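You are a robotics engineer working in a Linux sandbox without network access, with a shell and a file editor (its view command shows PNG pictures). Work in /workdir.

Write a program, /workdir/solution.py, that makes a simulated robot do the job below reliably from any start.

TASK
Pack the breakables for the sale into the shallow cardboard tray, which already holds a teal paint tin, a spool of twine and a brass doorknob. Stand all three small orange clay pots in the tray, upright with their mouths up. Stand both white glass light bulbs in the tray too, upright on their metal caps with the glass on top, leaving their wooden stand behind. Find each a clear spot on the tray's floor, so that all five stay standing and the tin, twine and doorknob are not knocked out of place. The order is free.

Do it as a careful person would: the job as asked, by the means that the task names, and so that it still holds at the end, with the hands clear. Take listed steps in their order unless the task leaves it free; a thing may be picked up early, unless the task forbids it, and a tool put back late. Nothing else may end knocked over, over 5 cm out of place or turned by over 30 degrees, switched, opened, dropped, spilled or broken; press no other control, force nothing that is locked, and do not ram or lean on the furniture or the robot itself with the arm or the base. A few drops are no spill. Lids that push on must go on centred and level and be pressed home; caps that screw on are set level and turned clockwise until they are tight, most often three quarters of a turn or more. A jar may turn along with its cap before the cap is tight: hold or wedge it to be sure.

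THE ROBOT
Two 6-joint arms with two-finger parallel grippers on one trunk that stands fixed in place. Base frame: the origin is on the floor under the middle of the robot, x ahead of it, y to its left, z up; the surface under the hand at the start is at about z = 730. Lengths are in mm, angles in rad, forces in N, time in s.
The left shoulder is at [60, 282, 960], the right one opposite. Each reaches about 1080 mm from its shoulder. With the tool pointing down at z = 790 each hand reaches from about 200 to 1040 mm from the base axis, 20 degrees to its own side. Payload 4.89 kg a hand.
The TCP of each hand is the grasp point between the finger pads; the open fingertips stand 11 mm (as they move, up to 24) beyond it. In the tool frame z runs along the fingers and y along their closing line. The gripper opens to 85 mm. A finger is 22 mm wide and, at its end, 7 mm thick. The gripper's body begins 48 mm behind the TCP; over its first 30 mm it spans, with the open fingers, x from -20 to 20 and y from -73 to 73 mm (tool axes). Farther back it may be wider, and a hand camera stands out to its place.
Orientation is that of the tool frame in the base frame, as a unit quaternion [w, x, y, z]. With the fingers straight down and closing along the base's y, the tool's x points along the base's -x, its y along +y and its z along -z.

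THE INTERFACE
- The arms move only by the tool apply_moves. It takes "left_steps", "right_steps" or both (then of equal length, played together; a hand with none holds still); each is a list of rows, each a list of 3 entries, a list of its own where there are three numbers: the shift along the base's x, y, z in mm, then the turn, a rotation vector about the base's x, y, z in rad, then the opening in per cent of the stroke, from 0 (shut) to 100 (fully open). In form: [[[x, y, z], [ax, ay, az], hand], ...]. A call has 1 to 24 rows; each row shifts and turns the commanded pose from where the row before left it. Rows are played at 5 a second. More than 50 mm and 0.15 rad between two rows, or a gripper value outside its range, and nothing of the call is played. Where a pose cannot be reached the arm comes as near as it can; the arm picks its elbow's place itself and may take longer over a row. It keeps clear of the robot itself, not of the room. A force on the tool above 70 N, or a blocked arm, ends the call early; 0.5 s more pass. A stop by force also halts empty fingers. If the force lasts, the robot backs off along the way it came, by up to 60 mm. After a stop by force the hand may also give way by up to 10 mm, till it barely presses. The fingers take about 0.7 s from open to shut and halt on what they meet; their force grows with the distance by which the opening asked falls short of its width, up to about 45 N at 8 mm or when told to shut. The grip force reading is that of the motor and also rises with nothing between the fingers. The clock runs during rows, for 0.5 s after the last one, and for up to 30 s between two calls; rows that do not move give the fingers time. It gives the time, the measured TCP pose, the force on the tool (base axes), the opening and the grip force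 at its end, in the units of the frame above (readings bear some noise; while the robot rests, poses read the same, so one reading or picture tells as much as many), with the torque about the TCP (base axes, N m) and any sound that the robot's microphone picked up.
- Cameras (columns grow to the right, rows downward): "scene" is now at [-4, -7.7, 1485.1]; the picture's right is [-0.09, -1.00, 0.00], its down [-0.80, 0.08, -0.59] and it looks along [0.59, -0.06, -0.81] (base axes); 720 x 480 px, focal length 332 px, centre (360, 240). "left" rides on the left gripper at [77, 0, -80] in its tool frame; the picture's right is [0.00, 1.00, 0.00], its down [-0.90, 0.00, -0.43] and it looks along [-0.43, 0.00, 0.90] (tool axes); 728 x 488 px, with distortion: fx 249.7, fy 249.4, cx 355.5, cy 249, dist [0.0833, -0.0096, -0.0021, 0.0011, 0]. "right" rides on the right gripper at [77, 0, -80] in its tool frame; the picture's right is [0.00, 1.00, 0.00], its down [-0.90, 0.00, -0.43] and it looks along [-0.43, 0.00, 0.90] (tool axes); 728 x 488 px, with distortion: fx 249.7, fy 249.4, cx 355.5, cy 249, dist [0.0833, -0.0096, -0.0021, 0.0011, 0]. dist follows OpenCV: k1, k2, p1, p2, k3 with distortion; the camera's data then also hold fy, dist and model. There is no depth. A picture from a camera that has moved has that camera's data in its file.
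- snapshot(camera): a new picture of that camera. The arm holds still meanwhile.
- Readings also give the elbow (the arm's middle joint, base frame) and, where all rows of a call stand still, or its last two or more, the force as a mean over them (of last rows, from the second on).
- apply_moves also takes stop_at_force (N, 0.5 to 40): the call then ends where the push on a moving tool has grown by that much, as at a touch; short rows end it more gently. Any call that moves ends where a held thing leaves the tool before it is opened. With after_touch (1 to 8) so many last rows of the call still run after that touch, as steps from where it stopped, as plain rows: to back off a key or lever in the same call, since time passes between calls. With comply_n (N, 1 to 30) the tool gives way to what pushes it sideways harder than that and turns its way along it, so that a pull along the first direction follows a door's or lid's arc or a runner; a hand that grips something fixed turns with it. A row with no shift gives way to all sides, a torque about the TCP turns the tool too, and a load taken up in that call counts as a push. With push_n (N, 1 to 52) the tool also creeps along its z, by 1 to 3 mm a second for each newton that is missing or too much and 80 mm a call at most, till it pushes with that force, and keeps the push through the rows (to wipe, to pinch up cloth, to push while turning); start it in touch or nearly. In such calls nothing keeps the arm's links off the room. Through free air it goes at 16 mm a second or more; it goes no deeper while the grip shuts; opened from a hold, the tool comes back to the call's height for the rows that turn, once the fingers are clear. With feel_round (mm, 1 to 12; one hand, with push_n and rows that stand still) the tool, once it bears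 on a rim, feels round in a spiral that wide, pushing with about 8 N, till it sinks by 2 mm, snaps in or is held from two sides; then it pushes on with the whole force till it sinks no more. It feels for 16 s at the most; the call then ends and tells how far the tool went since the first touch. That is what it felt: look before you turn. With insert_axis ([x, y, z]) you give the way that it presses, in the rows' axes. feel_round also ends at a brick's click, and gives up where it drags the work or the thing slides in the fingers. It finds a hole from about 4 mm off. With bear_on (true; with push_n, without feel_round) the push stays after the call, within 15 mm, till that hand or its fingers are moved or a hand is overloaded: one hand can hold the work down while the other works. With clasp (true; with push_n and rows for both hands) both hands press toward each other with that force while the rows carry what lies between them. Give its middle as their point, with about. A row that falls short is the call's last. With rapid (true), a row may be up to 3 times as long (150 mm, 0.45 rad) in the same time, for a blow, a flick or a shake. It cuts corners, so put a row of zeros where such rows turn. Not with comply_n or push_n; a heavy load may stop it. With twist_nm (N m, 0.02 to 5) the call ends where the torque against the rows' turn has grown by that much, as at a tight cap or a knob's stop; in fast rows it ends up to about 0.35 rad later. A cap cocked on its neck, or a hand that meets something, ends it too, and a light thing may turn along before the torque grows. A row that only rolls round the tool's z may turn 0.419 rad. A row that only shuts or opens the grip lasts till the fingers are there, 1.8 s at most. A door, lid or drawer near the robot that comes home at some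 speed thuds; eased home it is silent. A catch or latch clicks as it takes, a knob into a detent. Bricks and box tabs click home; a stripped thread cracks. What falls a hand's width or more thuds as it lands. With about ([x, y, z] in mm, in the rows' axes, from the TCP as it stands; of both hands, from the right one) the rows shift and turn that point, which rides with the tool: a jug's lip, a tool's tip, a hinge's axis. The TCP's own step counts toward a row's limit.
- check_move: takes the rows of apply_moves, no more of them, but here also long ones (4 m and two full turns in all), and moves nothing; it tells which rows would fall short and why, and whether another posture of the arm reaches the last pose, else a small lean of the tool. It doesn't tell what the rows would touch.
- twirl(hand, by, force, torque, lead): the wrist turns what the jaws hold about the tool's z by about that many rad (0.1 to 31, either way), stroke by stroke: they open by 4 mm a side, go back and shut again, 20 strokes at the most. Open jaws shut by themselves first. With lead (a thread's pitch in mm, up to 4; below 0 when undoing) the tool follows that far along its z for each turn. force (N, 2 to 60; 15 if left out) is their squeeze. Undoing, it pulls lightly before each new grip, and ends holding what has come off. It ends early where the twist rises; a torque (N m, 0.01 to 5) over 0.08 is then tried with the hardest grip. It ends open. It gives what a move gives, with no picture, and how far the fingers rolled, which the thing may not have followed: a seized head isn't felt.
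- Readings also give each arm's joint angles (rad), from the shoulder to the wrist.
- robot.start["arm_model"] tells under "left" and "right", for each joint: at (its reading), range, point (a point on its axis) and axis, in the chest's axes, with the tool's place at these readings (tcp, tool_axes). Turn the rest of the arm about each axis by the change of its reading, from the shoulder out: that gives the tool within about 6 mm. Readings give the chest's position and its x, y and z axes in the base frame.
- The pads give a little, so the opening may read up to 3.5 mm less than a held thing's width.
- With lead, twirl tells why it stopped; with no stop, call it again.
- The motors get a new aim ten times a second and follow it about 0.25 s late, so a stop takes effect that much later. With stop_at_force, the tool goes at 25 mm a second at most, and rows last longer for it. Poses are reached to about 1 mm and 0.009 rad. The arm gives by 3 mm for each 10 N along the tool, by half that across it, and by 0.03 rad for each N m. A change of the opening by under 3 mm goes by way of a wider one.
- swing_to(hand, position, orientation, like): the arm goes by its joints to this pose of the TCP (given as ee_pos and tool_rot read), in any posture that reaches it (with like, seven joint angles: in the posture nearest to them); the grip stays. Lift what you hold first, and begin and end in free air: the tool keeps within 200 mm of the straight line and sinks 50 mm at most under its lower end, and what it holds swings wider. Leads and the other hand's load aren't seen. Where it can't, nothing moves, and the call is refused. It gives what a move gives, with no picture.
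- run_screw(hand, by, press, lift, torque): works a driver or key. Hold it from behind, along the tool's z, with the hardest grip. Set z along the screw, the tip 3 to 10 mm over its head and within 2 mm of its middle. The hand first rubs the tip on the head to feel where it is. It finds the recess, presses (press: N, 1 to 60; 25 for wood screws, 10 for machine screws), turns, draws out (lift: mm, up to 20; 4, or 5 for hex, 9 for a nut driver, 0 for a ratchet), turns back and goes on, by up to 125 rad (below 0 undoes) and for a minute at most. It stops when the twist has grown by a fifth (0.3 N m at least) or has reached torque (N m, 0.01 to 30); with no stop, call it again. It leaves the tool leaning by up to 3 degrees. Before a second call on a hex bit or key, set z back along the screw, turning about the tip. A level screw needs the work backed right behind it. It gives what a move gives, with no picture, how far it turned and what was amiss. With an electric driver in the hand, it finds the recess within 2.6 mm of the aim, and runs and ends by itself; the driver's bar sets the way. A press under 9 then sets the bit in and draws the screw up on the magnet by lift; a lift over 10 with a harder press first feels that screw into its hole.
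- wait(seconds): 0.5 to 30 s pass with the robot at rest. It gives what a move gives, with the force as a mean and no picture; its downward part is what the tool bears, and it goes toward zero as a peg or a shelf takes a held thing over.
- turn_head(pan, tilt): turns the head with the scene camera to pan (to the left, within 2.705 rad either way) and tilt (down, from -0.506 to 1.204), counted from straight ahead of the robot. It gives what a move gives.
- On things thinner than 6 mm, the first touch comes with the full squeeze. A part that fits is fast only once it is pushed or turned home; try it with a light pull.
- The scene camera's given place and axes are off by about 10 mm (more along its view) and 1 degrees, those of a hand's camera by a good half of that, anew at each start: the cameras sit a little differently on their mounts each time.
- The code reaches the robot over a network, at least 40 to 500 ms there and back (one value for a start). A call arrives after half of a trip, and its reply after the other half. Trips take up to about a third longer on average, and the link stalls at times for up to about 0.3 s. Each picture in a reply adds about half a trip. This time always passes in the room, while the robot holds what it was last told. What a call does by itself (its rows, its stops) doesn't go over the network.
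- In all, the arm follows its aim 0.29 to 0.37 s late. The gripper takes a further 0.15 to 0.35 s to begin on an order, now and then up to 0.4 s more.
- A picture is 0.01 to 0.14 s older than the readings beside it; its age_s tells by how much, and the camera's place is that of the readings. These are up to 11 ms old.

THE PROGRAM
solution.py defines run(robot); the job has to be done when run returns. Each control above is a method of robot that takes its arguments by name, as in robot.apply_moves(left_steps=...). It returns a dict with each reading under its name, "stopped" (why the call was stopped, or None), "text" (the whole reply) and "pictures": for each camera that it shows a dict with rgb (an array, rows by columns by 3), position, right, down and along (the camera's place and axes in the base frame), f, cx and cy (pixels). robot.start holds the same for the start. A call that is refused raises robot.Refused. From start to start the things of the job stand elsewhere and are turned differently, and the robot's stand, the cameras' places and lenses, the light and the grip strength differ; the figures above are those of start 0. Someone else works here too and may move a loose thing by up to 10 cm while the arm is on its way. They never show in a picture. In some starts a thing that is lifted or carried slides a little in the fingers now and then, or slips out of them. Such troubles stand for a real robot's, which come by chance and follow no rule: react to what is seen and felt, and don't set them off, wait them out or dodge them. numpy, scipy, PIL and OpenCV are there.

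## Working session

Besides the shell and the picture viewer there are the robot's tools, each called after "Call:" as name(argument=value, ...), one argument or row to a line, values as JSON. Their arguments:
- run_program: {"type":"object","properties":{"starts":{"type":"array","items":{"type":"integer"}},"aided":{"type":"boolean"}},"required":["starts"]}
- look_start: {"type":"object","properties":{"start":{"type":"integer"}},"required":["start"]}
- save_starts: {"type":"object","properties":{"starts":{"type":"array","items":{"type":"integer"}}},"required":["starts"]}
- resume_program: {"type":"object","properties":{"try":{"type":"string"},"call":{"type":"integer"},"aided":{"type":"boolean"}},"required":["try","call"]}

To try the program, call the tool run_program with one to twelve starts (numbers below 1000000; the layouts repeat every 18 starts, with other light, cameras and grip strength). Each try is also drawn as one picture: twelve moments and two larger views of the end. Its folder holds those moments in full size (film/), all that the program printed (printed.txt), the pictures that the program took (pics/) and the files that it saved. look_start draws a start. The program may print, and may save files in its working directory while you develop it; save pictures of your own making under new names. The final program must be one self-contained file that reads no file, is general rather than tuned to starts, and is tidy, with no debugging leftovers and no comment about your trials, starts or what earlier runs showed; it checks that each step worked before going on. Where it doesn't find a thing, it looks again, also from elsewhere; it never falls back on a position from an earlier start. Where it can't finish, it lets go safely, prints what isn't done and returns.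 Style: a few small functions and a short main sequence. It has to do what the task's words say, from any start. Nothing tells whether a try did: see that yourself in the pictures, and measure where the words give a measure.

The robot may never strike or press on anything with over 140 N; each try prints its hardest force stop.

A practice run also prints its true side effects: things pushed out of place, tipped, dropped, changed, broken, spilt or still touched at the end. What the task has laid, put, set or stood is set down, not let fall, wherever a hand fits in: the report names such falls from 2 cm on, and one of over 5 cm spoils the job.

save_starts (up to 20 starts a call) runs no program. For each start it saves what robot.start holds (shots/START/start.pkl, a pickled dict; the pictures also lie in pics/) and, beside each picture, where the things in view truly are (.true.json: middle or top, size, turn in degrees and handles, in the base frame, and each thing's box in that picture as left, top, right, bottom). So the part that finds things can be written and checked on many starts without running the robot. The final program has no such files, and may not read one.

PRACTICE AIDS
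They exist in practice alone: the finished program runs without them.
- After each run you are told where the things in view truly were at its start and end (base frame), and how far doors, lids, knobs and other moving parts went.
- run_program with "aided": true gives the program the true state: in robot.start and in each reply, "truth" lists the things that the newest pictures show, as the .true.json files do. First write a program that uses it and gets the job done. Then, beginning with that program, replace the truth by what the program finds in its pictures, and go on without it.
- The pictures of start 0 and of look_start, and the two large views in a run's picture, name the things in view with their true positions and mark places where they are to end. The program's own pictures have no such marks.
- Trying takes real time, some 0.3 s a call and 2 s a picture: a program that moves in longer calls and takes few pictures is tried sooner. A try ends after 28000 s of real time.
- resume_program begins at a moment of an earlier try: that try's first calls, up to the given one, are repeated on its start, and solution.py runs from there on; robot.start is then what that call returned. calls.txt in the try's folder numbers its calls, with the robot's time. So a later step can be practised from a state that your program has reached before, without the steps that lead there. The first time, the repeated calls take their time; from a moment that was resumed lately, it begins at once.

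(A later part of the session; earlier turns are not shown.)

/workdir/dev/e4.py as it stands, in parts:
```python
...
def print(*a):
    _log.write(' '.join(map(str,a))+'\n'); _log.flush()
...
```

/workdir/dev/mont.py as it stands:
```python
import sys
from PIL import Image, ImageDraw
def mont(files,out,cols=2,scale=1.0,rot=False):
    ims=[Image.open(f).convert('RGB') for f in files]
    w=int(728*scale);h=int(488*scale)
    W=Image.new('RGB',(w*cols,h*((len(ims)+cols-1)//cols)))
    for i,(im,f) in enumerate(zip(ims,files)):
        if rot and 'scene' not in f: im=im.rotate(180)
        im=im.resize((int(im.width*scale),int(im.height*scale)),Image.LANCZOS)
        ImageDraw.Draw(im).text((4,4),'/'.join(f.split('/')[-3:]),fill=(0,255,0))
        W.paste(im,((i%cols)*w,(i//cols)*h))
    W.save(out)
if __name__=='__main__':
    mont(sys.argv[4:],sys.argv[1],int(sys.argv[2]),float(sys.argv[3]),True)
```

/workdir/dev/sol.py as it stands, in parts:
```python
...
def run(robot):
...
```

View /workdir/v.png

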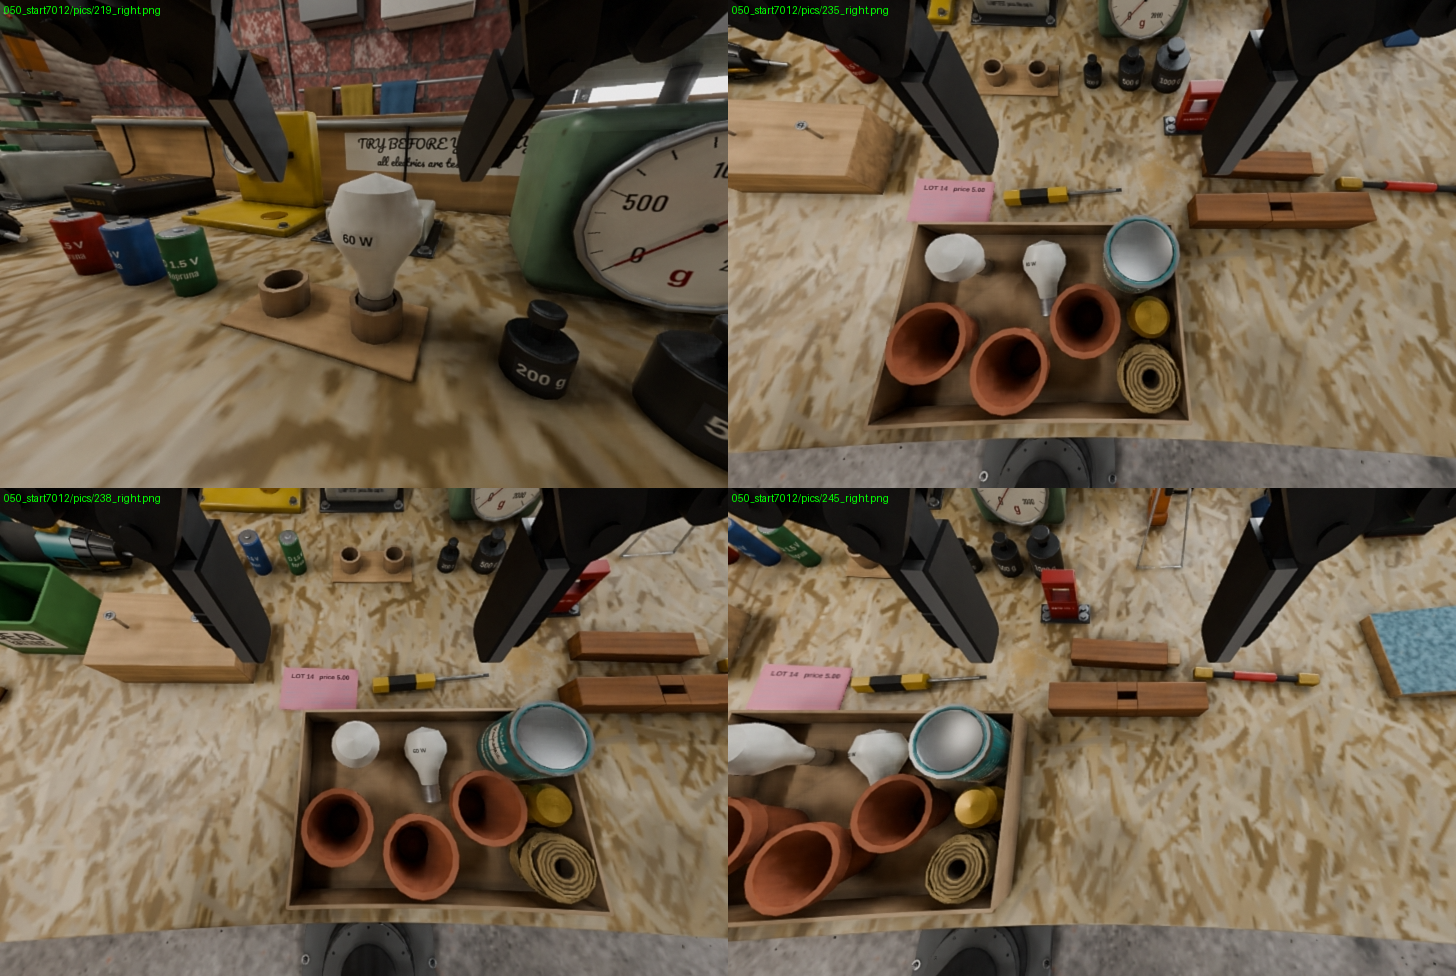

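Call:
run_program(
  starts=[8000,8001,8002,8003,8004,8005,8006,8007,8008,8009],
  aided=false,
)

```text
start 8000: the program ran to its end; ended at 299 s after 151 calls; force stops 0; side effects: none; picture: runs/051_start8000/film.png
truly, at the start (base frame, mm): clay pot middle [527.0, -375.0, 765.0], turned 78.0 degrees; cob tray top [475.0, 0.0, 734.0], turned -90.0 degrees; clay pot middle [407.0, 389.0, 765.0], turned 27.0 degrees; clay pot middle [480.0, 522.0, 765.0], turned -24.0 degrees; light bulb middle [900.0, 120.0, 788.0], turned -90.0 degrees; light bulb middle [900.0, 40.0, 788.0], turned -90.0 degrees; enamel tin middle [543.0, -125.0, 783.0], turned 180.0 degrees; twine spool middle [400.0, -135.0, 764.0], turned 180.0 degrees; brass doorknob middle [467.0, -140.0, 764.0], turned 180.0 degrees; right screw middle [720.0, 325.0, 806.0], slid to 0.0 (shut 0.0, open 24.0); left screw middle [720.0, 435.0, 806.0], slid to 0.0 (shut 0.0, open 24.0); screw block middle [720.0, 380.0, 760.0], turned -90.0 degrees; chair rail middle [710.0, -341.0, 742.0], turned 176.0 degrees; chair leg middle [625.0, -340.0, 750.0], turned -90.0 degrees; iron weight middle [900.0, -200.0, 764.0], turned -90.0 degrees; sale ticket middle [650.0, 170.0, 731.0], turned -92.0 degrees
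truly, at the end (base frame, mm): clay pot middle [468.0, -56.0, 769.0], turned 168.0 degrees; cob tray top [475.0, 0.0, 734.0], turned -90.0 degrees; clay pot middle [442.0, 123.0, 769.0], turned -36.0 degrees; clay pot middle [419.0, 29.0, 769.0], turned -84.0 degrees; light bulb middle [539.0, 109.0, 784.0], turned -80.0 degrees; light bulb middle [536.0, 16.0, 784.0], turned -122.0 degrees; enamel tin middle [543.0, -125.0, 783.0], turned 180.0 degrees; twine spool middle [400.0, -135.0, 764.0], turned 180.0 degrees; brass doorknob middle [467.0, -140.0, 764.0], turned 180.0 degrees; left screw middle [720.0, 435.0, 806.0], slid to 0.0 (shut 0.0, open 24.0); chair leg middle [625.0, -340.0, 750.0], turned -90.0 degrees; earth strap middle [670.0, -550.0, 737.0], turned -95.0 degrees; right screw middle [720.0, 325.0, 806.0], slid to 0.0 (shut 0.0, open 24.0); sold stamp middle [640.0, 670.0, 769.0], turned -100.0 degrees; screw block middle [720.0, 380.0, 760.0], turned -90.0 degrees; chair rail middle [710.0, -341.0, 742.0], turned 176.0 degrees
truly, parts that move: right screw slides from 0 (shut) to 24 (open) mm: 0 at the start, 0 to 0 on the way, 0 at the end; left screw slides from 0 (shut) to 24 (open) mm: 0 at the start, 0 to 0 on the way, 0 at the end; spring scale pan slides from 0 (shut) to 24 (open) mm: 0.1 at the start, 0.1 to 0.1 on the way, 0.1 at the end; cell tester probe slides from 0 (shut) to 22 (open) mm: -0 at the start, -0 to -0 on the way, -0 at the end; bulb tester test key slides from 0 (shut) to 4 (open) mm: -0 at the start, -0 to -0 on the way, -0 at the end
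Done: 3 of 3 pots seen standing in the tray.
Done: 2 of 2 bulbs seen standing in the tray.

start 8001: the program ran to its end; ended at 293 s after 175 calls; force stops 0; side effects: none; picture: runs/051_start8001/film.png
truly, at the start (base frame, mm): clay pot middle [525.0, -343.0, 765.0], turned -48.0 degrees; cob tray top [475.0, -50.0, 734.0], turned -90.0 degrees; clay pot middle [391.0, 291.0, 765.0], turned 147.0 degrees; clay pot middle [534.0, 373.0, 765.0], turned -49.0 degrees; light bulb middle [900.0, 70.0, 788.0], turned -90.0 degrees; light bulb middle [900.0, -10.0, 788.0], turned -90.0 degrees; enamel tin middle [543.0, -175.0, 783.0], turned 180.0 degrees; twine spool middle [400.0, -185.0, 764.0], turned 180.0 degrees; brass doorknob middle [467.0, -190.0, 764.0], turned 180.0 degrees; right screw middle [720.0, 275.0, 806.0], slid to 0.0 (shut 0.0, open 24.0); chair leg middle [625.0, -390.0, 750.0], turned -90.0 degrees; left screw middle [720.0, 385.0, 806.0], slid to 0.0 (shut 0.0, open 24.0); cob tray middle [475.0, -50.0, 757.0], turned -90.0 degrees; screw block middle [720.0, 330.0, 760.0], turned -90.0 degrees; chair rail middle [710.0, -391.0, 742.0], turned 176.0 degrees; long screwdriver middle [659.0, -61.0, 742.0], turned -85.0 degrees
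truly, at the end (base frame, mm): clay pot middle [464.0, -112.0, 769.0], turned 42.0 degrees; cob tray top [475.0, -50.0, 734.0], turned -90.0 degrees; clay pot middle [440.0, 70.0, 769.0], turned 114.0 degrees; clay pot middle [417.0, -25.0, 769.0], turned -90.0 degrees; light bulb middle [541.0, 51.0, 784.0], turned -80.0 degrees; light bulb middle [537.0, -38.0, 784.0], turned -60.0 degrees; enamel tin middle [543.0, -175.0, 783.0], turned 180.0 degrees; twine spool middle [400.0, -185.0, 764.0], turned 180.0 degrees; brass doorknob middle [467.0, -190.0, 764.0], turned 180.0 degrees; chair leg middle [625.0, -390.0, 750.0], turned -90.0 degrees; left screw middle [720.0, 385.0, 806.0], slid to 0.0 (shut 0.0, open 24.0); sold stamp middle [640.0, 620.0, 769.0], turned -100.0 degrees; cash box key middle [674.0, 710.0, 838.0], turned 180.0 degrees; earth strap middle [670.0, -600.0, 737.0], turned -95.0 degrees; cash box lock middle [674.0, 710.0, 820.0], turned to 0.0 degrees (shut 0.0, open 90.0); chair rail middle [710.0, -391.0, 742.0], turned 176.0 degrees
truly, parts that move: right screw slides from 0 (shut) to 24 (open) mm: 0 at the start, 0 to 0 on the way, 0 at the end; left screw slides from 0 (shut) to 24 (open) mm: 0 at the start, 0 to 0 on the way, 0 at the end; spring scale pan slides from 0 (shut) to 24 (open) mm: 0.1 at the start, 0.1 to 0.1 on the way, 0.1 at the end; cell tester probe slides from 0 (shut) to 22 (open) mm: -0 at the start, -0 to -0 on the way, -0 at the end; bulb tester test key slides from 0 (shut) to 4 (open) mm: -0 at the start, -0 to -0 on the way, -0 at the end; cash box lock turns from 0 (shut) to 90 (open) degrees: 0 at the start, 0 to 0 on the way, 0 at the end
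Done: 3 of 3 pots seen standing in the tray.
Done: 2 of 2 bulbs seen standing in the tray.

start 8002: the program ran to its end; ended at 302 s after 152 calls; force stops 0; side effects: none; picture: runs/051_start8002/film.png
truly, at the start (base frame, mm): clay pot middle [412.0, -548.0, 765.0], turned -149.0 degrees; cob tray top [525.0, -100.0, 734.0], turned -90.0 degrees; clay pot middle [403.0, 348.0, 765.0], turned -173.0 degrees; clay pot middle [575.0, 150.0, 765.0], turned 98.0 degrees; light bulb middle [950.0, 20.0, 788.0], turned -90.0 degrees; light bulb middle [950.0, -60.0, 788.0], turned -90.0 degrees; enamel tin middle [593.0, -225.0, 783.0], turned 180.0 degrees; twine spool middle [450.0, -235.0, 764.0], turned 180.0 degrees; brass doorknob middle [517.0, -240.0, 764.0], turned 180.0 degrees; right screw middle [770.0, 225.0, 806.0], slid to 0.0 (shut 0.0, open 24.0); left screw middle [770.0, 335.0, 806.0], slid to 0.0 (shut 0.0, open 24.0); screw block middle [770.0, 280.0, 760.0], turned -90.0 degrees; sale ticket middle [700.0, 70.0, 731.0], turned -92.0 degrees; dead battery box middle [810.0, 490.0, 767.0], turned -90.0 degrees; torch battery middle [944.0, 250.0, 760.0], turned -84.0 degrees; torch battery middle [946.0, 185.0, 760.0], turned -115.0 degrees
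truly, at the end (base frame, mm): clay pot middle [513.0, -160.0, 769.0], turned -28.0 degrees; cob tray top [525.0, -100.0, 734.0], turned -90.0 degrees; clay pot middle [462.0, -69.0, 769.0], turned 163.0 degrees; clay pot middle [492.0, 22.0, 769.0], turned 67.0 degrees; light bulb middle [591.0, 0.0, 784.0], turned -90.0 degrees; light bulb middle [589.0, -88.0, 784.0], turned -93.0 degrees; enamel tin middle [593.0, -225.0, 783.0], turned 180.0 degrees; twine spool middle [450.0, -235.0, 764.0], turned 180.0 degrees; brass doorknob middle [517.0, -240.0, 764.0], turned 180.0 degrees; chair leg middle [675.0, -440.0, 750.0], turned -90.0 degrees; sold stamp middle [690.0, 570.0, 769.0], turned -100.0 degrees; chair rail middle [760.0, -441.0, 742.0], turned 176.0 degrees; earth strap middle [720.0, -650.0, 737.0], turned -95.0 degrees; dead battery box middle [810.0, 490.0, 767.0], turned -90.0 degrees; cash box handle middle [746.0, 750.0, 822.0], turned to -0.0 degrees (shut 0.0, open 90.0); screw block middle [770.0, 280.0, 760.0], turned -90.0 degrees
truly, parts that move: right screw slides from 0 (shut) to 24 (open) mm: 0 at the start, 0 to 0 on the way, 0 at the end; left screw slides from 0 (shut) to 24 (open) mm: 0 at the start, 0 to 0 on the way, 0 at the end; cash box lock turns from 0 (shut) to 90 (open) degrees: 0 at the start, 0 to 0 on the way, 0 at the end; spring scale pan slides from 0 (shut) to 24 (open) mm: 0.1 at the start, 0.1 to 0.1 on the way, 0.1 at the end; cell tester probe slides from 0 (shut) to 22 (open) mm: -0 at the start, -0 to -0 on the way, -0 at the end; bulb tester test key slides from 0 (shut) to 4 (open) mm: -0 at the start, -0 to -0 on the way, -0 at the end; cash box handle turns from 0 (shut) to 90 (open) degrees: -0 at the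 start, -0 to -0 on the way, -0 at the end
Done: 3 of 3 pots seen standing in the tray.
Done: 2 of 2 bulbs seen standing in the tray.

start 8003: the program ran to its end; ended at 275 s after 150 calls; force stops 0; side effects: none; picture: runs/051_start8003/film.png
truly, at the start (base frame, mm): clay pot middle [393.0, -410.0, 765.0], turned 100.0 degrees; cob tray top [475.0, -100.0, 734.0], turned -90.0 degrees; clay pot middle [389.0, 278.0, 765.0], turned 34.0 degrees; clay pot middle [434.0, 412.0, 765.0], turned -160.0 degrees; light bulb middle [900.0, 20.0, 788.0], turned -90.0 degrees; light bulb middle [900.0, -60.0, 788.0], turned -90.0 degrees; enamel tin middle [543.0, -225.0, 783.0], turned 180.0 degrees; twine spool middle [400.0, -235.0, 764.0], turned 180.0 degrees; brass doorknob middle [467.0, -240.0, 764.0], turned 180.0 degrees; left screw middle [720.0, 335.0, 806.0], slid to 0.0 (shut 0.0, open 24.0); right screw middle [720.0, 225.0, 806.0], slid to 0.0 (shut 0.0, open 24.0); screw block middle [720.0, 280.0, 760.0], turned -90.0 degrees; cob tray middle [475.0, -100.0, 757.0], turned -90.0 degrees; long screwdriver middle [659.0, -111.0, 742.0], turned -85.0 degrees; dead battery box middle [760.0, 490.0, 767.0], turned -90.0 degrees; chair leg middle [625.0, -440.0, 750.0], turned -90.0 degrees
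truly, at the end (base frame, mm): clay pot middle [465.0, -160.0, 769.0], turned -159.0 degrees; cob tray top [475.0, -100.0, 734.0], turned -90.0 degrees; clay pot middle [439.0, 21.0, 769.0], turned -6.0 degrees; clay pot middle [413.0, -73.0, 769.0], turned 160.0 degrees; light bulb middle [537.0, 7.0, 784.0], turned -90.0 degrees; light bulb middle [535.0, -82.0, 784.0], turned -80.0 degrees; enamel tin middle [543.0, -225.0, 783.0], turned 180.0 degrees; twine spool middle [400.0, -235.0, 764.0], turned 180.0 degrees; brass doorknob middle [467.0, -240.0, 764.0], turned 180.0 degrees; chair leg middle [625.0, -440.0, 750.0], turned -90.0 degrees; cash box key middle [674.0, 660.0, 838.0], turned 180.0 degrees; sold stamp middle [640.0, 570.0, 769.0], turned -100.0 degrees; cash box lock middle [674.0, 660.0, 820.0], turned to 0.0 degrees (shut 0.0, open 90.0); left screw middle [720.0, 335.0, 806.0], slid to 0.0 (shut 0.0, open 24.0); chair rail middle [710.0, -441.0, 742.0], turned 176.0 degrees; earth strap middle [670.0, -650.0, 737.0], turned -95.0 degrees
truly, parts that move: left screw slides from 0 (shut) to 24 (open) mm: 0 at the start, 0 to 0 on the way, 0 at the end; right screw slides from 0 (shut) to 24 (open) mm: 0 at the start, 0 to 0 on the way, 0 at the end; cash box lock turns from 0 (shut) to 90 (open) degrees: 0 at the start, 0 to 0 on the way, 0 at the end; spring scale pan slides from 0 (shut) to 24 (open) mm: 0.1 at the start, 0.1 to 0.1 on the way, 0.1 at the end; cell tester probe slides from 0 (shut) to 22 (open) mm: -0 at the start, -0 to -0 on the way, -0 at the end; bulb tester test key slides from 0 (shut) to 4 (open) mm: -0 at the start, -0 to -0 on the way, -0 at the end
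Done: 3 of 3 pots seen standing in the tray.
Done: 2 of 2 bulbs seen standing in the tray.

start 8004: the program ran to its end; ended at 299 s after 172 calls; force stops 0; side effects: none; picture: runs/051_start8004/film.png
truly, at the start (base frame, mm): clay pot middle [367.0, -411.0, 765.0], turned -64.0 degrees; cob tray top [475.0, -100.0, 734.0], turned -90.0 degrees; clay pot middle [365.0, 273.0, 765.0], turned -77.0 degrees; clay pot middle [591.0, 468.0, 765.0], turned 66.0 degrees; light bulb middle [900.0, 20.0, 788.0], turned -90.0 degrees; light bulb middle [900.0, -60.0, 788.0], turned -90.0 degrees; enamel tin middle [543.0, -225.0, 783.0], turned 180.0 degrees; twine spool middle [400.0, -235.0, 764.0], turned 180.0 degrees; brass doorknob middle [467.0, -240.0, 764.0], turned 180.0 degrees; right screw middle [720.0, 225.0, 806.0], slid to 0.0 (shut 0.0, open 24.0); left screw middle [720.0, 335.0, 806.0], slid to 0.0 (shut 0.0, open 24.0); screw block middle [720.0, 280.0, 760.0], turned -90.0 degrees; chair rail middle [710.0, -441.0, 742.0], turned 176.0 degrees; chair leg middle [625.0, -440.0, 750.0], turned -90.0 degrees; sale ticket middle [650.0, 70.0, 731.0], turned -92.0 degrees; long screwdriver middle [659.0, -111.0, 742.0], turned -85.0 degrees
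truly, at the end (base frame, mm): clay pot middle [467.0, -159.0, 769.0], turned 35.0 degrees; cob tray top [475.0, -100.0, 734.0], turned -90.0 degrees; clay pot middle [441.0, 23.0, 769.0], turned -117.0 degrees; clay pot middle [415.0, -76.0, 769.0], turned 30.0 degrees; light bulb middle [538.0, 6.0, 784.0], turned -97.0 degrees; light bulb middle [534.0, -85.0, 784.0], turned -80.0 degrees; enamel tin middle [543.0, -225.0, 783.0], turned 180.0 degrees; twine spool middle [400.0, -235.0, 764.0], turned 180.0 degrees; brass doorknob middle [467.0, -240.0, 764.0], turned 180.0 degrees; chair leg middle [625.0, -440.0, 750.0], turned -90.0 degrees; cash box key middle [674.0, 660.0, 838.0], turned 180.0 degrees; sold stamp middle [640.0, 570.0, 769.0], turned -100.0 degrees; cash box lock middle [674.0, 660.0, 820.0], turned to 0.0 degrees (shut 0.0, open 90.0); left screw middle [720.0, 335.0, 806.0], slid to 0.0 (shut 0.0, open 24.0); chair rail middle [710.0, -441.0, 742.0], turned 176.0 degrees; earth strap middle [670.0, -650.0, 737.0], turned -95.0 degrees
truly, parts that move: right screw slides from 0 (shut) to 24 (open) mm: 0 at the start, 0 to 0 on the way, 0 at the end; left screw slides from 0 (shut) to 24 (open) mm: 0 at the start, 0 to 0 on the way, 0 at the end; cash box lock turns from 0 (shut) to 90 (open) degrees: 0 at the start, 0 to 0 on the way, 0 at the end; spring scale pan slides from 0 (shut) to 24 (open) mm: 0.1 at the start, 0.1 to 0.1 on the way, 0.1 at the end; cash box handle turns from 0 (shut) to 90 (open) degrees: -0 at the start, -0 to -0 on the way, -0 at the end; cash box lid turns from 0 (shut) to 108 (open) degrees: -0 at the start, -0 to -0 on the way, -0 at the end; cell tester probe slides from 0 (shut) to 22 (open) mm: -0 at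 the start, -0 to -0 on the way, -0 at the end; bulb tester test key slides from 0 (shut) to 4 (open) mm: -0 at the start, -0 to -0 on the way, -0 at the end
Done: 3 of 3 pots seen standing in the tray.
Done: 2 of 2 bulbs seen standing in the tray.

start 8005: the program ran to its end; ended at 446 s after 320 calls; force stops 0; side effects: none; picture: runs/051_start8005/film.png
truly, at the start (base frame, mm): clay pot middle [444.0, -510.0, 765.0], turned 168.0 degrees; cob tray top [425.0, -50.0, 734.0], turned -90.0 degrees; clay pot middle [425.0, 302.0, 765.0], turned 46.0 degrees; clay pot middle [461.0, 545.0, 765.0], turned -24.0 degrees; light bulb middle [850.0, 70.0, 788.0], turned -90.0 degrees; light bulb middle [850.0, -10.0, 788.0], turned -90.0 degrees; enamel tin middle [493.0, -175.0, 783.0], turned 180.0 degrees; twine spool middle [350.0, -185.0, 764.0], turned 180.0 degrees; brass doorknob middle [417.0, -190.0, 764.0], turned 180.0 degrees; right screw middle [670.0, 275.0, 806.0], slid to 0.0 (shut 0.0, open 24.0); left screw middle [670.0, 385.0, 806.0], slid to 0.0 (shut 0.0, open 24.0); screw block middle [670.0, 330.0, 760.0], turned -90.0 degrees; sale ticket middle [600.0, 120.0, 731.0], turned -92.0 degrees; torch battery middle [844.0, 300.0, 760.0], turned -84.0 degrees; torch battery middle [846.0, 235.0, 760.0], turned -115.0 degrees; torch battery middle [847.0, 170.0, 760.0], turned -61.0 degrees
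truly, at the end (base frame, mm): clay pot middle [413.0, -106.0, 769.0], turned -19.0 degrees; cob tray top [425.0, -50.0, 734.0], turned -90.0 degrees; clay pot middle [392.0, 72.0, 769.0], turned -4.0 degrees; clay pot middle [362.0, -22.0, 769.0], turned -83.0 degrees; light bulb middle [487.0, 53.0, 784.0], turned -95.0 degrees; light bulb middle [486.0, -38.0, 784.0], turned -80.0 degrees; enamel tin middle [493.0, -175.0, 783.0], turned 180.0 degrees; twine spool middle [350.0, -185.0, 764.0], turned 180.0 degrees; brass doorknob middle [417.0, -190.0, 764.0], turned 180.0 degrees; chair leg middle [575.0, -391.0, 750.0], turned -90.0 degrees; left screw middle [670.0, 385.0, 806.0], slid to 0.0 (shut 0.0, open 24.0); sold stamp middle [590.0, 620.0, 769.0], turned -100.0 degrees; cash box key middle [624.0, 710.0, 838.0], turned 180.0 degrees; cash box lock middle [624.0, 710.0, 820.0], turned to 0.0 degrees (shut 0.0, open 90.0); earth strap middle [620.0, -600.0, 737.0], turned -95.0 degrees; chair rail middle [660.0, -391.0, 742.0], turned 176.0 degrees
truly, parts that move: right screw slides from 0 (shut) to 24 (open) mm: 0 at the start, 0 to 0 on the way, 0 at the end; left screw slides from 0 (shut) to 24 (open) mm: 0 at the start, 0 to 0 on the way, 0 at the end; cash box lock turns from 0 (shut) to 90 (open) degrees: 0 at the start, 0 to 0 on the way, 0 at the end; spring scale pan slides from 0 (shut) to 24 (open) mm: 0.1 at the start, 0.1 to 0.1 on the way, 0.1 at the end; cash box handle turns from 0 (shut) to 90 (open) degrees: -0 at the start, -0 to -0 on the way, -0 at the end; cell tester probe slides from 0 (shut) to 22 (open) mm: -0 at the start, -0 to -0 on the way, -0 at the end; bulb tester test key slides from 0 (shut) to 4 (open) mm: -0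 at the start, -0 to -0 on the way, -0 at the end
Done: 3 of 3 pots seen standing in the tray.
Done: 2 of 2 bulbs seen standing in the tray.

start 8006: the program ran to its end; ended at 364 s after 201 calls; force stops 0; side effects: none; picture: runs/051_start8006/film.png
truly, at the start (base frame, mm): clay pot middle [504.0, -442.0, 765.0], turned -151.0 degrees; cob tray top [525.0, 0.0, 734.0], turned -90.0 degrees; clay pot middle [446.0, 383.0, 765.0], turned 93.0 degrees; clay pot middle [584.0, 539.0, 765.0], turned -79.0 degrees; light bulb middle [950.0, 120.0, 788.0], turned -90.0 degrees; light bulb middle [950.0, 40.0, 788.0], turned -90.0 degrees; enamel tin middle [593.0, -125.0, 783.0], turned 180.0 degrees; twine spool middle [450.0, -135.0, 764.0], turned 180.0 degrees; brass doorknob middle [517.0, -140.0, 764.0], turned 180.0 degrees; right screw middle [770.0, 325.0, 806.0], slid to 0.0 (shut 0.0, open 24.0); left screw middle [770.0, 435.0, 806.0], slid to 0.0 (shut 0.0, open 24.0); cob tray middle [525.0, 0.0, 757.0], turned -90.0 degrees; screw block middle [770.0, 380.0, 760.0], turned -90.0 degrees; sale ticket middle [700.0, 170.0, 731.0], turned -92.0 degrees; chair leg middle [675.0, -340.0, 750.0], turned -90.0 degrees; long screwdriver middle [709.0, -11.0, 742.0], turned -85.0 degrees
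truly, at the end (base frame, mm): clay pot middle [515.0, -60.0, 769.0], turned -51.0 degrees; cob tray top [525.0, 0.0, 734.0], turned -90.0 degrees; clay pot middle [490.0, 123.0, 769.0], turned 40.0 degrees; clay pot middle [466.0, 25.0, 769.0], turned -90.0 degrees; light bulb middle [589.0, 108.0, 784.0], turned -80.0 degrees; light bulb middle [585.0, 15.0, 784.0], turned -115.0 degrees; enamel tin middle [593.0, -125.0, 783.0], turned 180.0 degrees; twine spool middle [450.0, -135.0, 764.0], turned 180.0 degrees; brass doorknob middle [517.0, -140.0, 764.0], turned 180.0 degrees; chair leg middle [675.0, -340.0, 750.0], turned -90.0 degrees; left screw middle [770.0, 435.0, 806.0], slid to 0.0 (shut 0.0, open 24.0); earth strap middle [720.0, -550.0, 737.0], turned -95.0 degrees; sold stamp middle [690.0, 670.0, 769.0], turned -100.0 degrees; right screw middle [770.0, 325.0, 806.0], slid to 0.0 (shut 0.0, open 24.0); screw block middle [770.0, 380.0, 760.0], turned -90.0 degrees; chair rail middle [760.0, -341.0, 742.0], turned 176.0 degrees
truly, parts that move: right screw slides from 0 (shut) to 24 (open) mm: 0 at the start, 0 to 0 on the way, 0 at the end; left screw slides from 0 (shut) to 24 (open) mm: 0 at the start, 0 to 0 on the way, 0 at the end; spring scale pan slides from 0 (shut) to 24 (open) mm: 0.1 at the start, 0.1 to 0.1 on the way, 0.1 at the end; cash box lock turns from 0 (shut) to 90 (open) degrees: 0 at the start, 0 to 0 on the way, 0 at the end; cash box handle turns from 0 (shut) to 90 (open) degrees: -0 at the start, -0 to -0 on the way, -0 at the end; cash box lid turns from 0 (shut) to 108 (open) degrees: -0 at the start, -0 to -0 on the way, -0 at the end; cell tester probe slides from 0 (shut) to 22 (open) mm: -0 at the start, -0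 to -0 on the way, -0 at the end; bulb tester test key slides from 0 (shut) to 4 (open) mm: -0 at the start, -0 to -0 on the way, -0 at the end
Done: 3 of 3 pots seen standing in the tray.
Done: 2 of 2 bulbs seen standing in the tray.

start 8007: the program ran to its end; ended at 327 s after 151 calls; force stops 0; side effects: none; picture: runs/051_start8007/film.png
truly, at the start (base frame, mm): clay pot middle [428.0, -357.0, 765.0], turned -6.0 degrees; cob tray top [525.0, -50.0, 734.0], turned -90.0 degrees; clay pot middle [429.0, 245.0, 765.0], turned -133.0 degrees; clay pot middle [452.0, 482.0, 765.0], turned -137.0 degrees; light bulb middle [950.0, 70.0, 788.0], turned -90.0 degrees; light bulb middle [950.0, -10.0, 788.0], turned -90.0 degrees; enamel tin middle [593.0, -175.0, 783.0], turned 180.0 degrees; twine spool middle [450.0, -185.0, 764.0], turned 180.0 degrees; brass doorknob middle [517.0, -190.0, 764.0], turned 180.0 degrees; cob tray middle [525.0, -50.0, 757.0], turned -90.0 degrees; right screw middle [770.0, 275.0, 806.0], slid to 0.0 (shut 0.0, open 24.0); left screw middle [770.0, 385.0, 806.0], slid to 0.0 (shut 0.0, open 24.0); screw block middle [770.0, 330.0, 760.0], turned -90.0 degrees; long screwdriver middle [709.0, -61.0, 742.0], turned -85.0 degrees; sale ticket middle [700.0, 120.0, 731.0], turned -92.0 degrees; chair leg middle [675.0, -390.0, 750.0], turned -90.0 degrees
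truly, at the end (base frame, mm): clay pot middle [515.0, -112.0, 769.0], turned 84.0 degrees; cob tray top [525.0, -50.0, 734.0], turned -90.0 degrees; clay pot middle [488.0, 70.0, 769.0], turned -173.0 degrees; clay pot middle [464.0, -27.0, 769.0], turned 166.0 degrees; light bulb middle [585.0, 55.0, 784.0], turned -80.0 degrees; light bulb middle [585.0, -35.0, 784.0], turned -80.0 degrees; enamel tin middle [593.0, -175.0, 783.0], turned 180.0 degrees; twine spool middle [450.0, -185.0, 764.0], turned 180.0 degrees; brass doorknob middle [517.0, -190.0, 764.0], turned 180.0 degrees; chair leg middle [675.0, -390.0, 750.0], turned -90.0 degrees; sold stamp middle [690.0, 620.0, 769.0], turned -100.0 degrees; left screw middle [770.0, 385.0, 806.0], slid to 0.0 (shut 0.0, open 24.0); cash box lock middle [724.0, 710.0, 820.0], turned to 0.0 degrees (shut 0.0, open 90.0); earth strap middle [720.0, -600.0, 737.0], turned -95.0 degrees; chair rail middle [760.0, -391.0, 742.0], turned 176.0 degrees; right screw middle [770.0, 275.0, 806.0], slid to 0.0 (shut 0.0, open 24.0)
truly, parts that move: right screw slides from 0 (shut) to 24 (open) mm: 0 at the start, 0 to 0 on the way, 0 at the end; left screw slides from 0 (shut) to 24 (open) mm: 0 at the start, 0 to 0 on the way, 0 at the end; spring scale pan slides from 0 (shut) to 24 (open) mm: 0.1 at the start, 0.1 to 0.1 on the way, 0.1 at the end; cash box lock turns from 0 (shut) to 90 (open) degrees: 0 at the start, 0 to 0 on the way, 0 at the end; cell tester probe slides from 0 (shut) to 22 (open) mm: -0 at the start, -0 to -0 on the way, -0 at the end; bulb tester test key slides from 0 (shut) to 4 (open) mm: -0 at the start, -0 to -0 on the way, -0 at the end
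Done: 3 of 3 pots seen standing in the tray.
Done: 2 of 2 bulbs seen standing in the tray.

start 8008: the program ran to its end; ended at 430 s after 230 calls; force stops 0; side effects: none; picture: runs/051_start8008/film.png
truly, at the start (base frame, mm): clay pot middle [456.0, -432.0, 765.0], turned -106.0 degrees; cob tray top [575.0, -50.0, 734.0], turned -90.0 degrees; clay pot middle [461.0, 240.0, 765.0], turned 144.0 degrees; clay pot middle [597.0, 496.0, 765.0], turned -81.0 degrees; light bulb middle [1000.0, 70.0, 788.0], turned -90.0 degrees; light bulb middle [1000.0, -10.0, 788.0], turned -90.0 degrees; enamel tin middle [643.0, -175.0, 783.0], turned 180.0 degrees; twine spool middle [500.0, -185.0, 764.0], turned 180.0 degrees; brass doorknob middle [567.0, -190.0, 764.0], turned 180.0 degrees; cob tray middle [575.0, -50.0, 757.0], turned -90.0 degrees; left screw middle [820.0, 385.0, 806.0], slid to 0.0 (shut 0.0, open 24.0); right screw middle [820.0, 275.0, 806.0], slid to 0.0 (shut 0.0, open 24.0); screw block middle [820.0, 330.0, 760.0], turned -90.0 degrees; long screwdriver middle [759.0, -61.0, 742.0], turned -85.0 degrees; chair leg middle [725.0, -390.0, 750.0], turned -90.0 degrees; sold stamp middle [740.0, 620.0, 769.0], turned -100.0 degrees
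truly, at the end (base frame, mm): clay pot middle [564.0, -112.0, 769.0], turned -14.0 degrees; cob tray top [575.0, -50.0, 734.0], turned -90.0 degrees; clay pot middle [537.0, 70.0, 769.0], turned 99.0 degrees; clay pot middle [518.0, -27.0, 769.0], turned -143.0 degrees; light bulb middle [634.0, 55.0, 784.0], turned -88.0 degrees; light bulb middle [633.0, -39.0, 784.0], turned -80.0 degrees; enamel tin middle [643.0, -175.0, 783.0], turned 180.0 degrees; twine spool middle [500.0, -185.0, 764.0], turned 180.0 degrees; brass doorknob middle [567.0, -190.0, 764.0], turned 180.0 degrees; chair leg middle [725.0, -390.0, 750.0], turned -90.0 degrees; sold stamp middle [740.0, 620.0, 769.0], turned -100.0 degrees; earth strap middle [770.0, -600.0, 737.0], turned -95.0 degrees; chair rail middle [810.0, -391.0, 742.0], turned 176.0 degrees
truly, parts that move: left screw slides from 0 (shut) to 24 (open) mm: 0 at the start, 0 to 0 on the way, 0 at the end; right screw slides from 0 (shut) to 24 (open) mm: 0 at the start, 0 to 0 on the way, 0 at the end; cash box handle turns from 0 (shut) to 90 (open) degrees: -0 at the start, -0 to -0 on the way, -0 at the end; cash box lock turns from 0 (shut) to 90 (open) degrees: 0 at the start, 0 to 0 on the way, 0 at the end; cell tester probe slides from 0 (shut) to 22 (open) mm: -0 at the start, -0 to -0 on the way, -0 at the end; bulb tester test key slides from 0 (shut) to 4 (open) mm: -0 at the start, -0 to -0 on the way, -0 at the end; spring scale pan slides from 0 (shut) to 24 (open) mm: 0.1 at the start, 0.1 to 0.1 on the way, 0.1 at the end
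Done: 3 of 3 pots seen standing in the tray.
Done: 2 of 2 bulbs seen standing in the tray.

start 8009: the program ran to its end; ended at 258 s after 151 calls; force stops 0; side effects: none; picture: runs/051_start8009/film.png
truly, at the start (base frame, mm): clay pot middle [535.0, -263.0, 765.0], turned -85.0 degrees; cob tray top [525.0, 0.0, 734.0], turned -90.0 degrees; clay pot middle [399.0, 355.0, 765.0], turned 180.0 degrees; clay pot middle [688.0, 553.0, 765.0], turned 16.0 degrees; light bulb middle [950.0, 120.0, 788.0], turned -90.0 degrees; light bulb middle [950.0, 40.0, 788.0], turned -90.0 degrees; enamel tin middle [593.0, -125.0, 783.0], turned 180.0 degrees; twine spool middle [450.0, -135.0, 764.0], turned 180.0 degrees; brass doorknob middle [517.0, -140.0, 764.0], turned 180.0 degrees; right screw middle [770.0, 325.0, 806.0], slid to 0.0 (shut 0.0, open 24.0); left screw middle [770.0, 435.0, 806.0], slid to 0.0 (shut 0.0, open 24.0); screw block middle [770.0, 380.0, 760.0], turned -90.0 degrees; chair leg middle [675.0, -340.0, 750.0], turned -90.0 degrees; chair rail middle [760.0, -341.0, 742.0], turned 176.0 degrees; sale ticket middle [700.0, 170.0, 731.0], turned -92.0 degrees; long screwdriver middle [709.0, -11.0, 742.0], turned -85.0 degrees
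truly, at the end (base frame, mm): clay pot middle [517.0, -59.0, 769.0], turned -75.0 degrees; cob tray top [525.0, 0.0, 734.0], turned -90.0 degrees; clay pot middle [489.0, 122.0, 769.0], turned 120.0 degrees; clay pot middle [466.0, 24.0, 769.0], turned -54.0 degrees; light bulb middle [590.0, 108.0, 784.0], turned -80.0 degrees; light bulb middle [583.0, 16.0, 784.0], turned -130.0 degrees; enamel tin middle [593.0, -125.0, 783.0], turned 180.0 degrees; twine spool middle [450.0, -135.0, 764.0], turned 180.0 degrees; brass doorknob middle [517.0, -140.0, 764.0], turned -180.0 degrees; chair leg middle [675.0, -340.0, 750.0], turned -90.0 degrees; left screw middle [770.0, 435.0, 806.0], slid to 0.0 (shut 0.0, open 24.0); earth strap middle [720.0, -550.0, 737.0], turned -95.0 degrees; sold stamp middle [690.0, 670.0, 769.0], turned -100.0 degrees; right screw middle [770.0, 325.0, 806.0], slid to 0.0 (shut 0.0, open 24.0); screw block middle [770.0, 380.0, 760.0], turned -90.0 degrees; chair rail middle [760.0, -341.0, 742.0], turned 176.0 degrees
truly, parts that move: right screw slides from 0 (shut) to 24 (open) mm: 0 at the start, 0 to 0 on the way, 0 at the end; left screw slides from 0 (shut) to 24 (open) mm: 0 at the start, 0 to 0 on the way, 0 at the end; spring scale pan slides from 0 (shut) to 24 (open) mm: 0.1 at the start, 0.1 to 0.1 on the way, 0.1 at the end; cash box lock turns from 0 (shut) to 90 (open) degrees: 0 at the start, 0 to 0 on the way, 0 at the end; driver trigger slides from 0 (shut) to 4 (open) mm: -0 at the start, -0 to -0 on the way, -0 at the end; cell tester probe slides from 0 (shut) to 22 (open) mm: -0 at the start, -0 to -0 on the way, -0 at the end; bulb tester test key slides from 0 (shut) to 4 (open) mm: -0 at the start, -0 to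 -0 on the way, -0 at the end
Done: 3 of 3 pots seen standing in the tray.
Done: 2 of 2 bulbs seen standing in the tray.
```

```bash
cd /workdir && python dev/audit.py 051; ls -la v.png v2.png
```

```text
runs/051_start8000 151 moves after each grasp look: [13, 13, 12, 12, 13] checks 15
runs/051_start8001 175 moves after each grasp look: [13, 5, 12, 13, 13, 13] checks 18
runs/051_start8002 152 moves after each grasp look: [13, 13, 12, 13, 12] checks 15
runs/051_start8003 150 moves after each grasp look: [13, 12, 12, 12, 12] checks 15
runs/051_start8004 172 moves after each grasp look: [13, 12, 5, 12, 12, 12] checks 18
runs/051_start8005 320 moves after each grasp look: [8, 12, 13, 13, 12] checks 87
runs/051_start8006 201 moves after each grasp look: [13, 5, 13, 10, 12, 13] checks 21
runs/051_start8007 151 moves after each grasp look: [13, 12, 12, 13, 12] checks 15
runs/051_start8008 230 moves after each grasp look: [9, 13, 12, 9, 13, 12, 12] checks 24
runs/051_start8009 151 moves after each grasp look: [13, 12, 12, 13, 13] checks 15
-rw-r--r-- 1 agent agent 704677 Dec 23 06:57 v.png
-rw-r--r-- 1 agent agent 631270 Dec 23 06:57 v2.png
```

View /workdir/v.png

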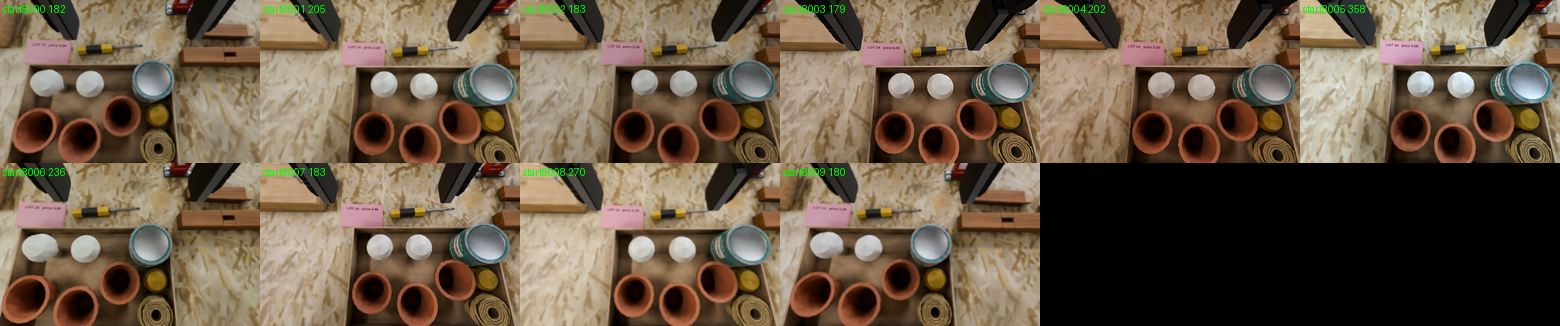

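View /workdir/v2.png

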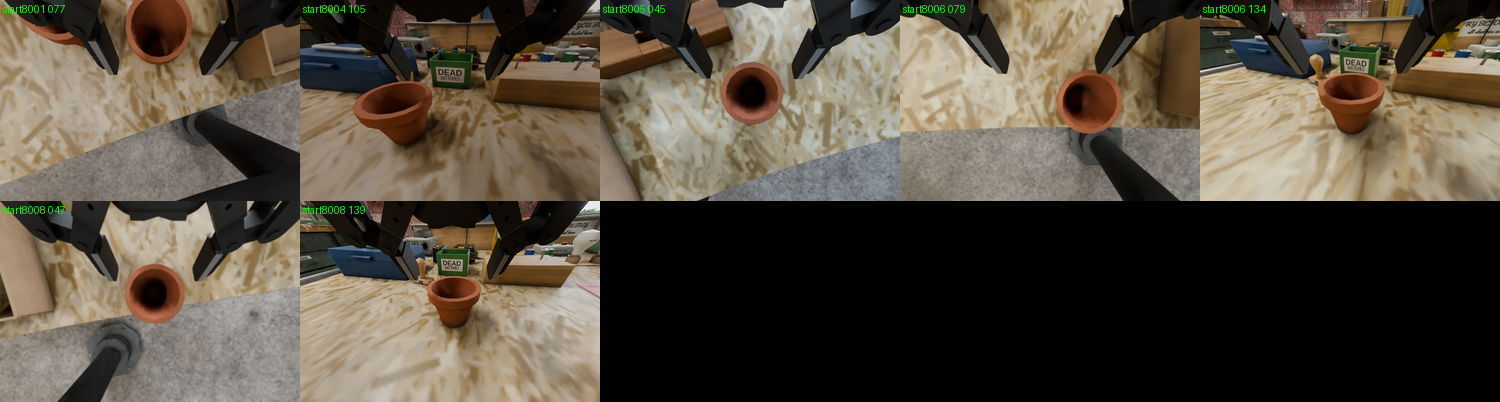

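View /workdir/runs/051_start8005/film.png

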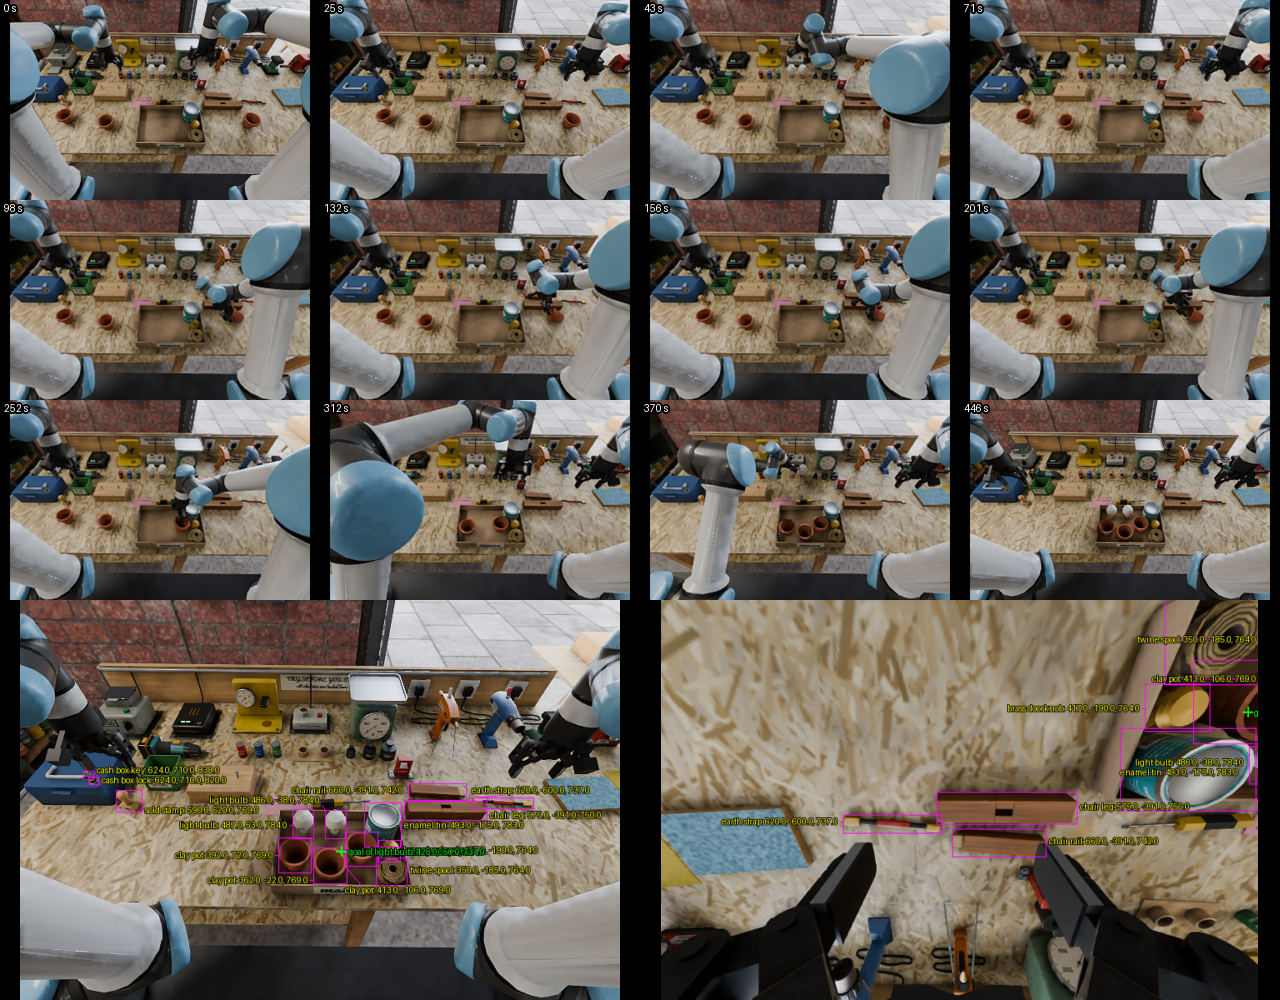

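```bash
cd /workdir && ls runs/051_start8005/pics/*.png | xargs -n1 basename | tr '\n' ' '; echo; awk '{print $1,$2,$3,$4}' runs/051_start8005/calls.txt | awk '{k=$4; if(k!=p){printf "%s:%s ", $1,k}; p=k}' | cut -c1-2500; echo; python - <<'E'
import glob,os,subprocess
p=sorted(glob.glob('runs/051_start8005/pics/*.png'))
p=[f for f in p if 45<=int(os.path.basename(f)[:3])<=255]
print(len(p))
subprocess.run(['python','dev/mont.py','v.png','5','0.42',*p[:30]])
E
```

```text
000_left.png 000_right.png 000_scene.png 003_left.png 007_left.png 010_left.png 014_right.png 018_right.png 021_right.png 022_scene.png 026_right.png 029_right.png 033_right.png 036_right.png 045_right.png 056_right.png 060_right.png 064_right.png 067_right.png 077_right.png 086_right.png 089_right.png 093_right.png 096_right.png 126_right.png 146_right.png 149_right.png 152_right.png 156_right.png 180_right.png 189_right.png 192_right.png 196_right.png 199_right.png 233_right.png 249_right.png 253_right.png 262_left.png 276_left.png 279_left.png 287_left.png 303_left.png 306_left.png 313_left.png 329_left.png 332_left.png 340_right.png 355_right.png 358_right.png 
1:apply_moves 3:snapshot 4:apply_moves 6:snapshot 7:apply_moves 9:snapshot 10:apply_moves 12:snapshot 13:apply_moves 15:snapshot 16:apply_moves 18:snapshot 20:apply_moves 22:snapshot 23:apply_moves 25:snapshot 26:apply_moves 28:snapshot 29:apply_moves 31:snapshot 32:check_move 35:apply_moves 38:snapshot 39:apply_moves 47:snapshot 48:apply_moves 50:snapshot 51:apply_moves 53:snapshot 54:apply_moves 56:snapshot 57:check_move 60:apply_moves 64:snapshot 65:apply_moves 71:snapshot 72:apply_moves 74:snapshot 75:apply_moves 77:snapshot 78:apply_moves 80:snapshot 81:check_move 104:apply_moves 108:snapshot 109:apply_moves 124:snapshot 125:apply_moves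 127:snapshot 128:apply_moves 130:snapshot 131:apply_moves 133:snapshot 134:check_move 152:apply_moves 156:snapshot 157:apply_moves 164:snapshot 165:apply_moves 167:snapshot 168:apply_moves 170:snapshot 171:apply_moves 173:snapshot 174:check_move 202:apply_moves 206:snapshot 207:apply_moves 220:snapshot 221:apply_moves 223:snapshot 224:apply_moves 225:check_move 228:apply_moves 231:snapshot 232:apply_moves 244:snapshot 245:apply_moves 247:snapshot 248:check_move 251:apply_moves 254:snapshot 255:apply_moves 268:snapshot 269:apply_moves 271:snapshot 272:check_move 275:apply_moves 278:snapshot 279:apply_moves 292:snapshot 293:apply_moves 295:snapshot 296:apply_moves 297:check_move 300:apply_moves 303:snapshot 304:apply_moves 316:snapshot 317:apply_moves 319:snapshot 320:apply_moves 

23
```

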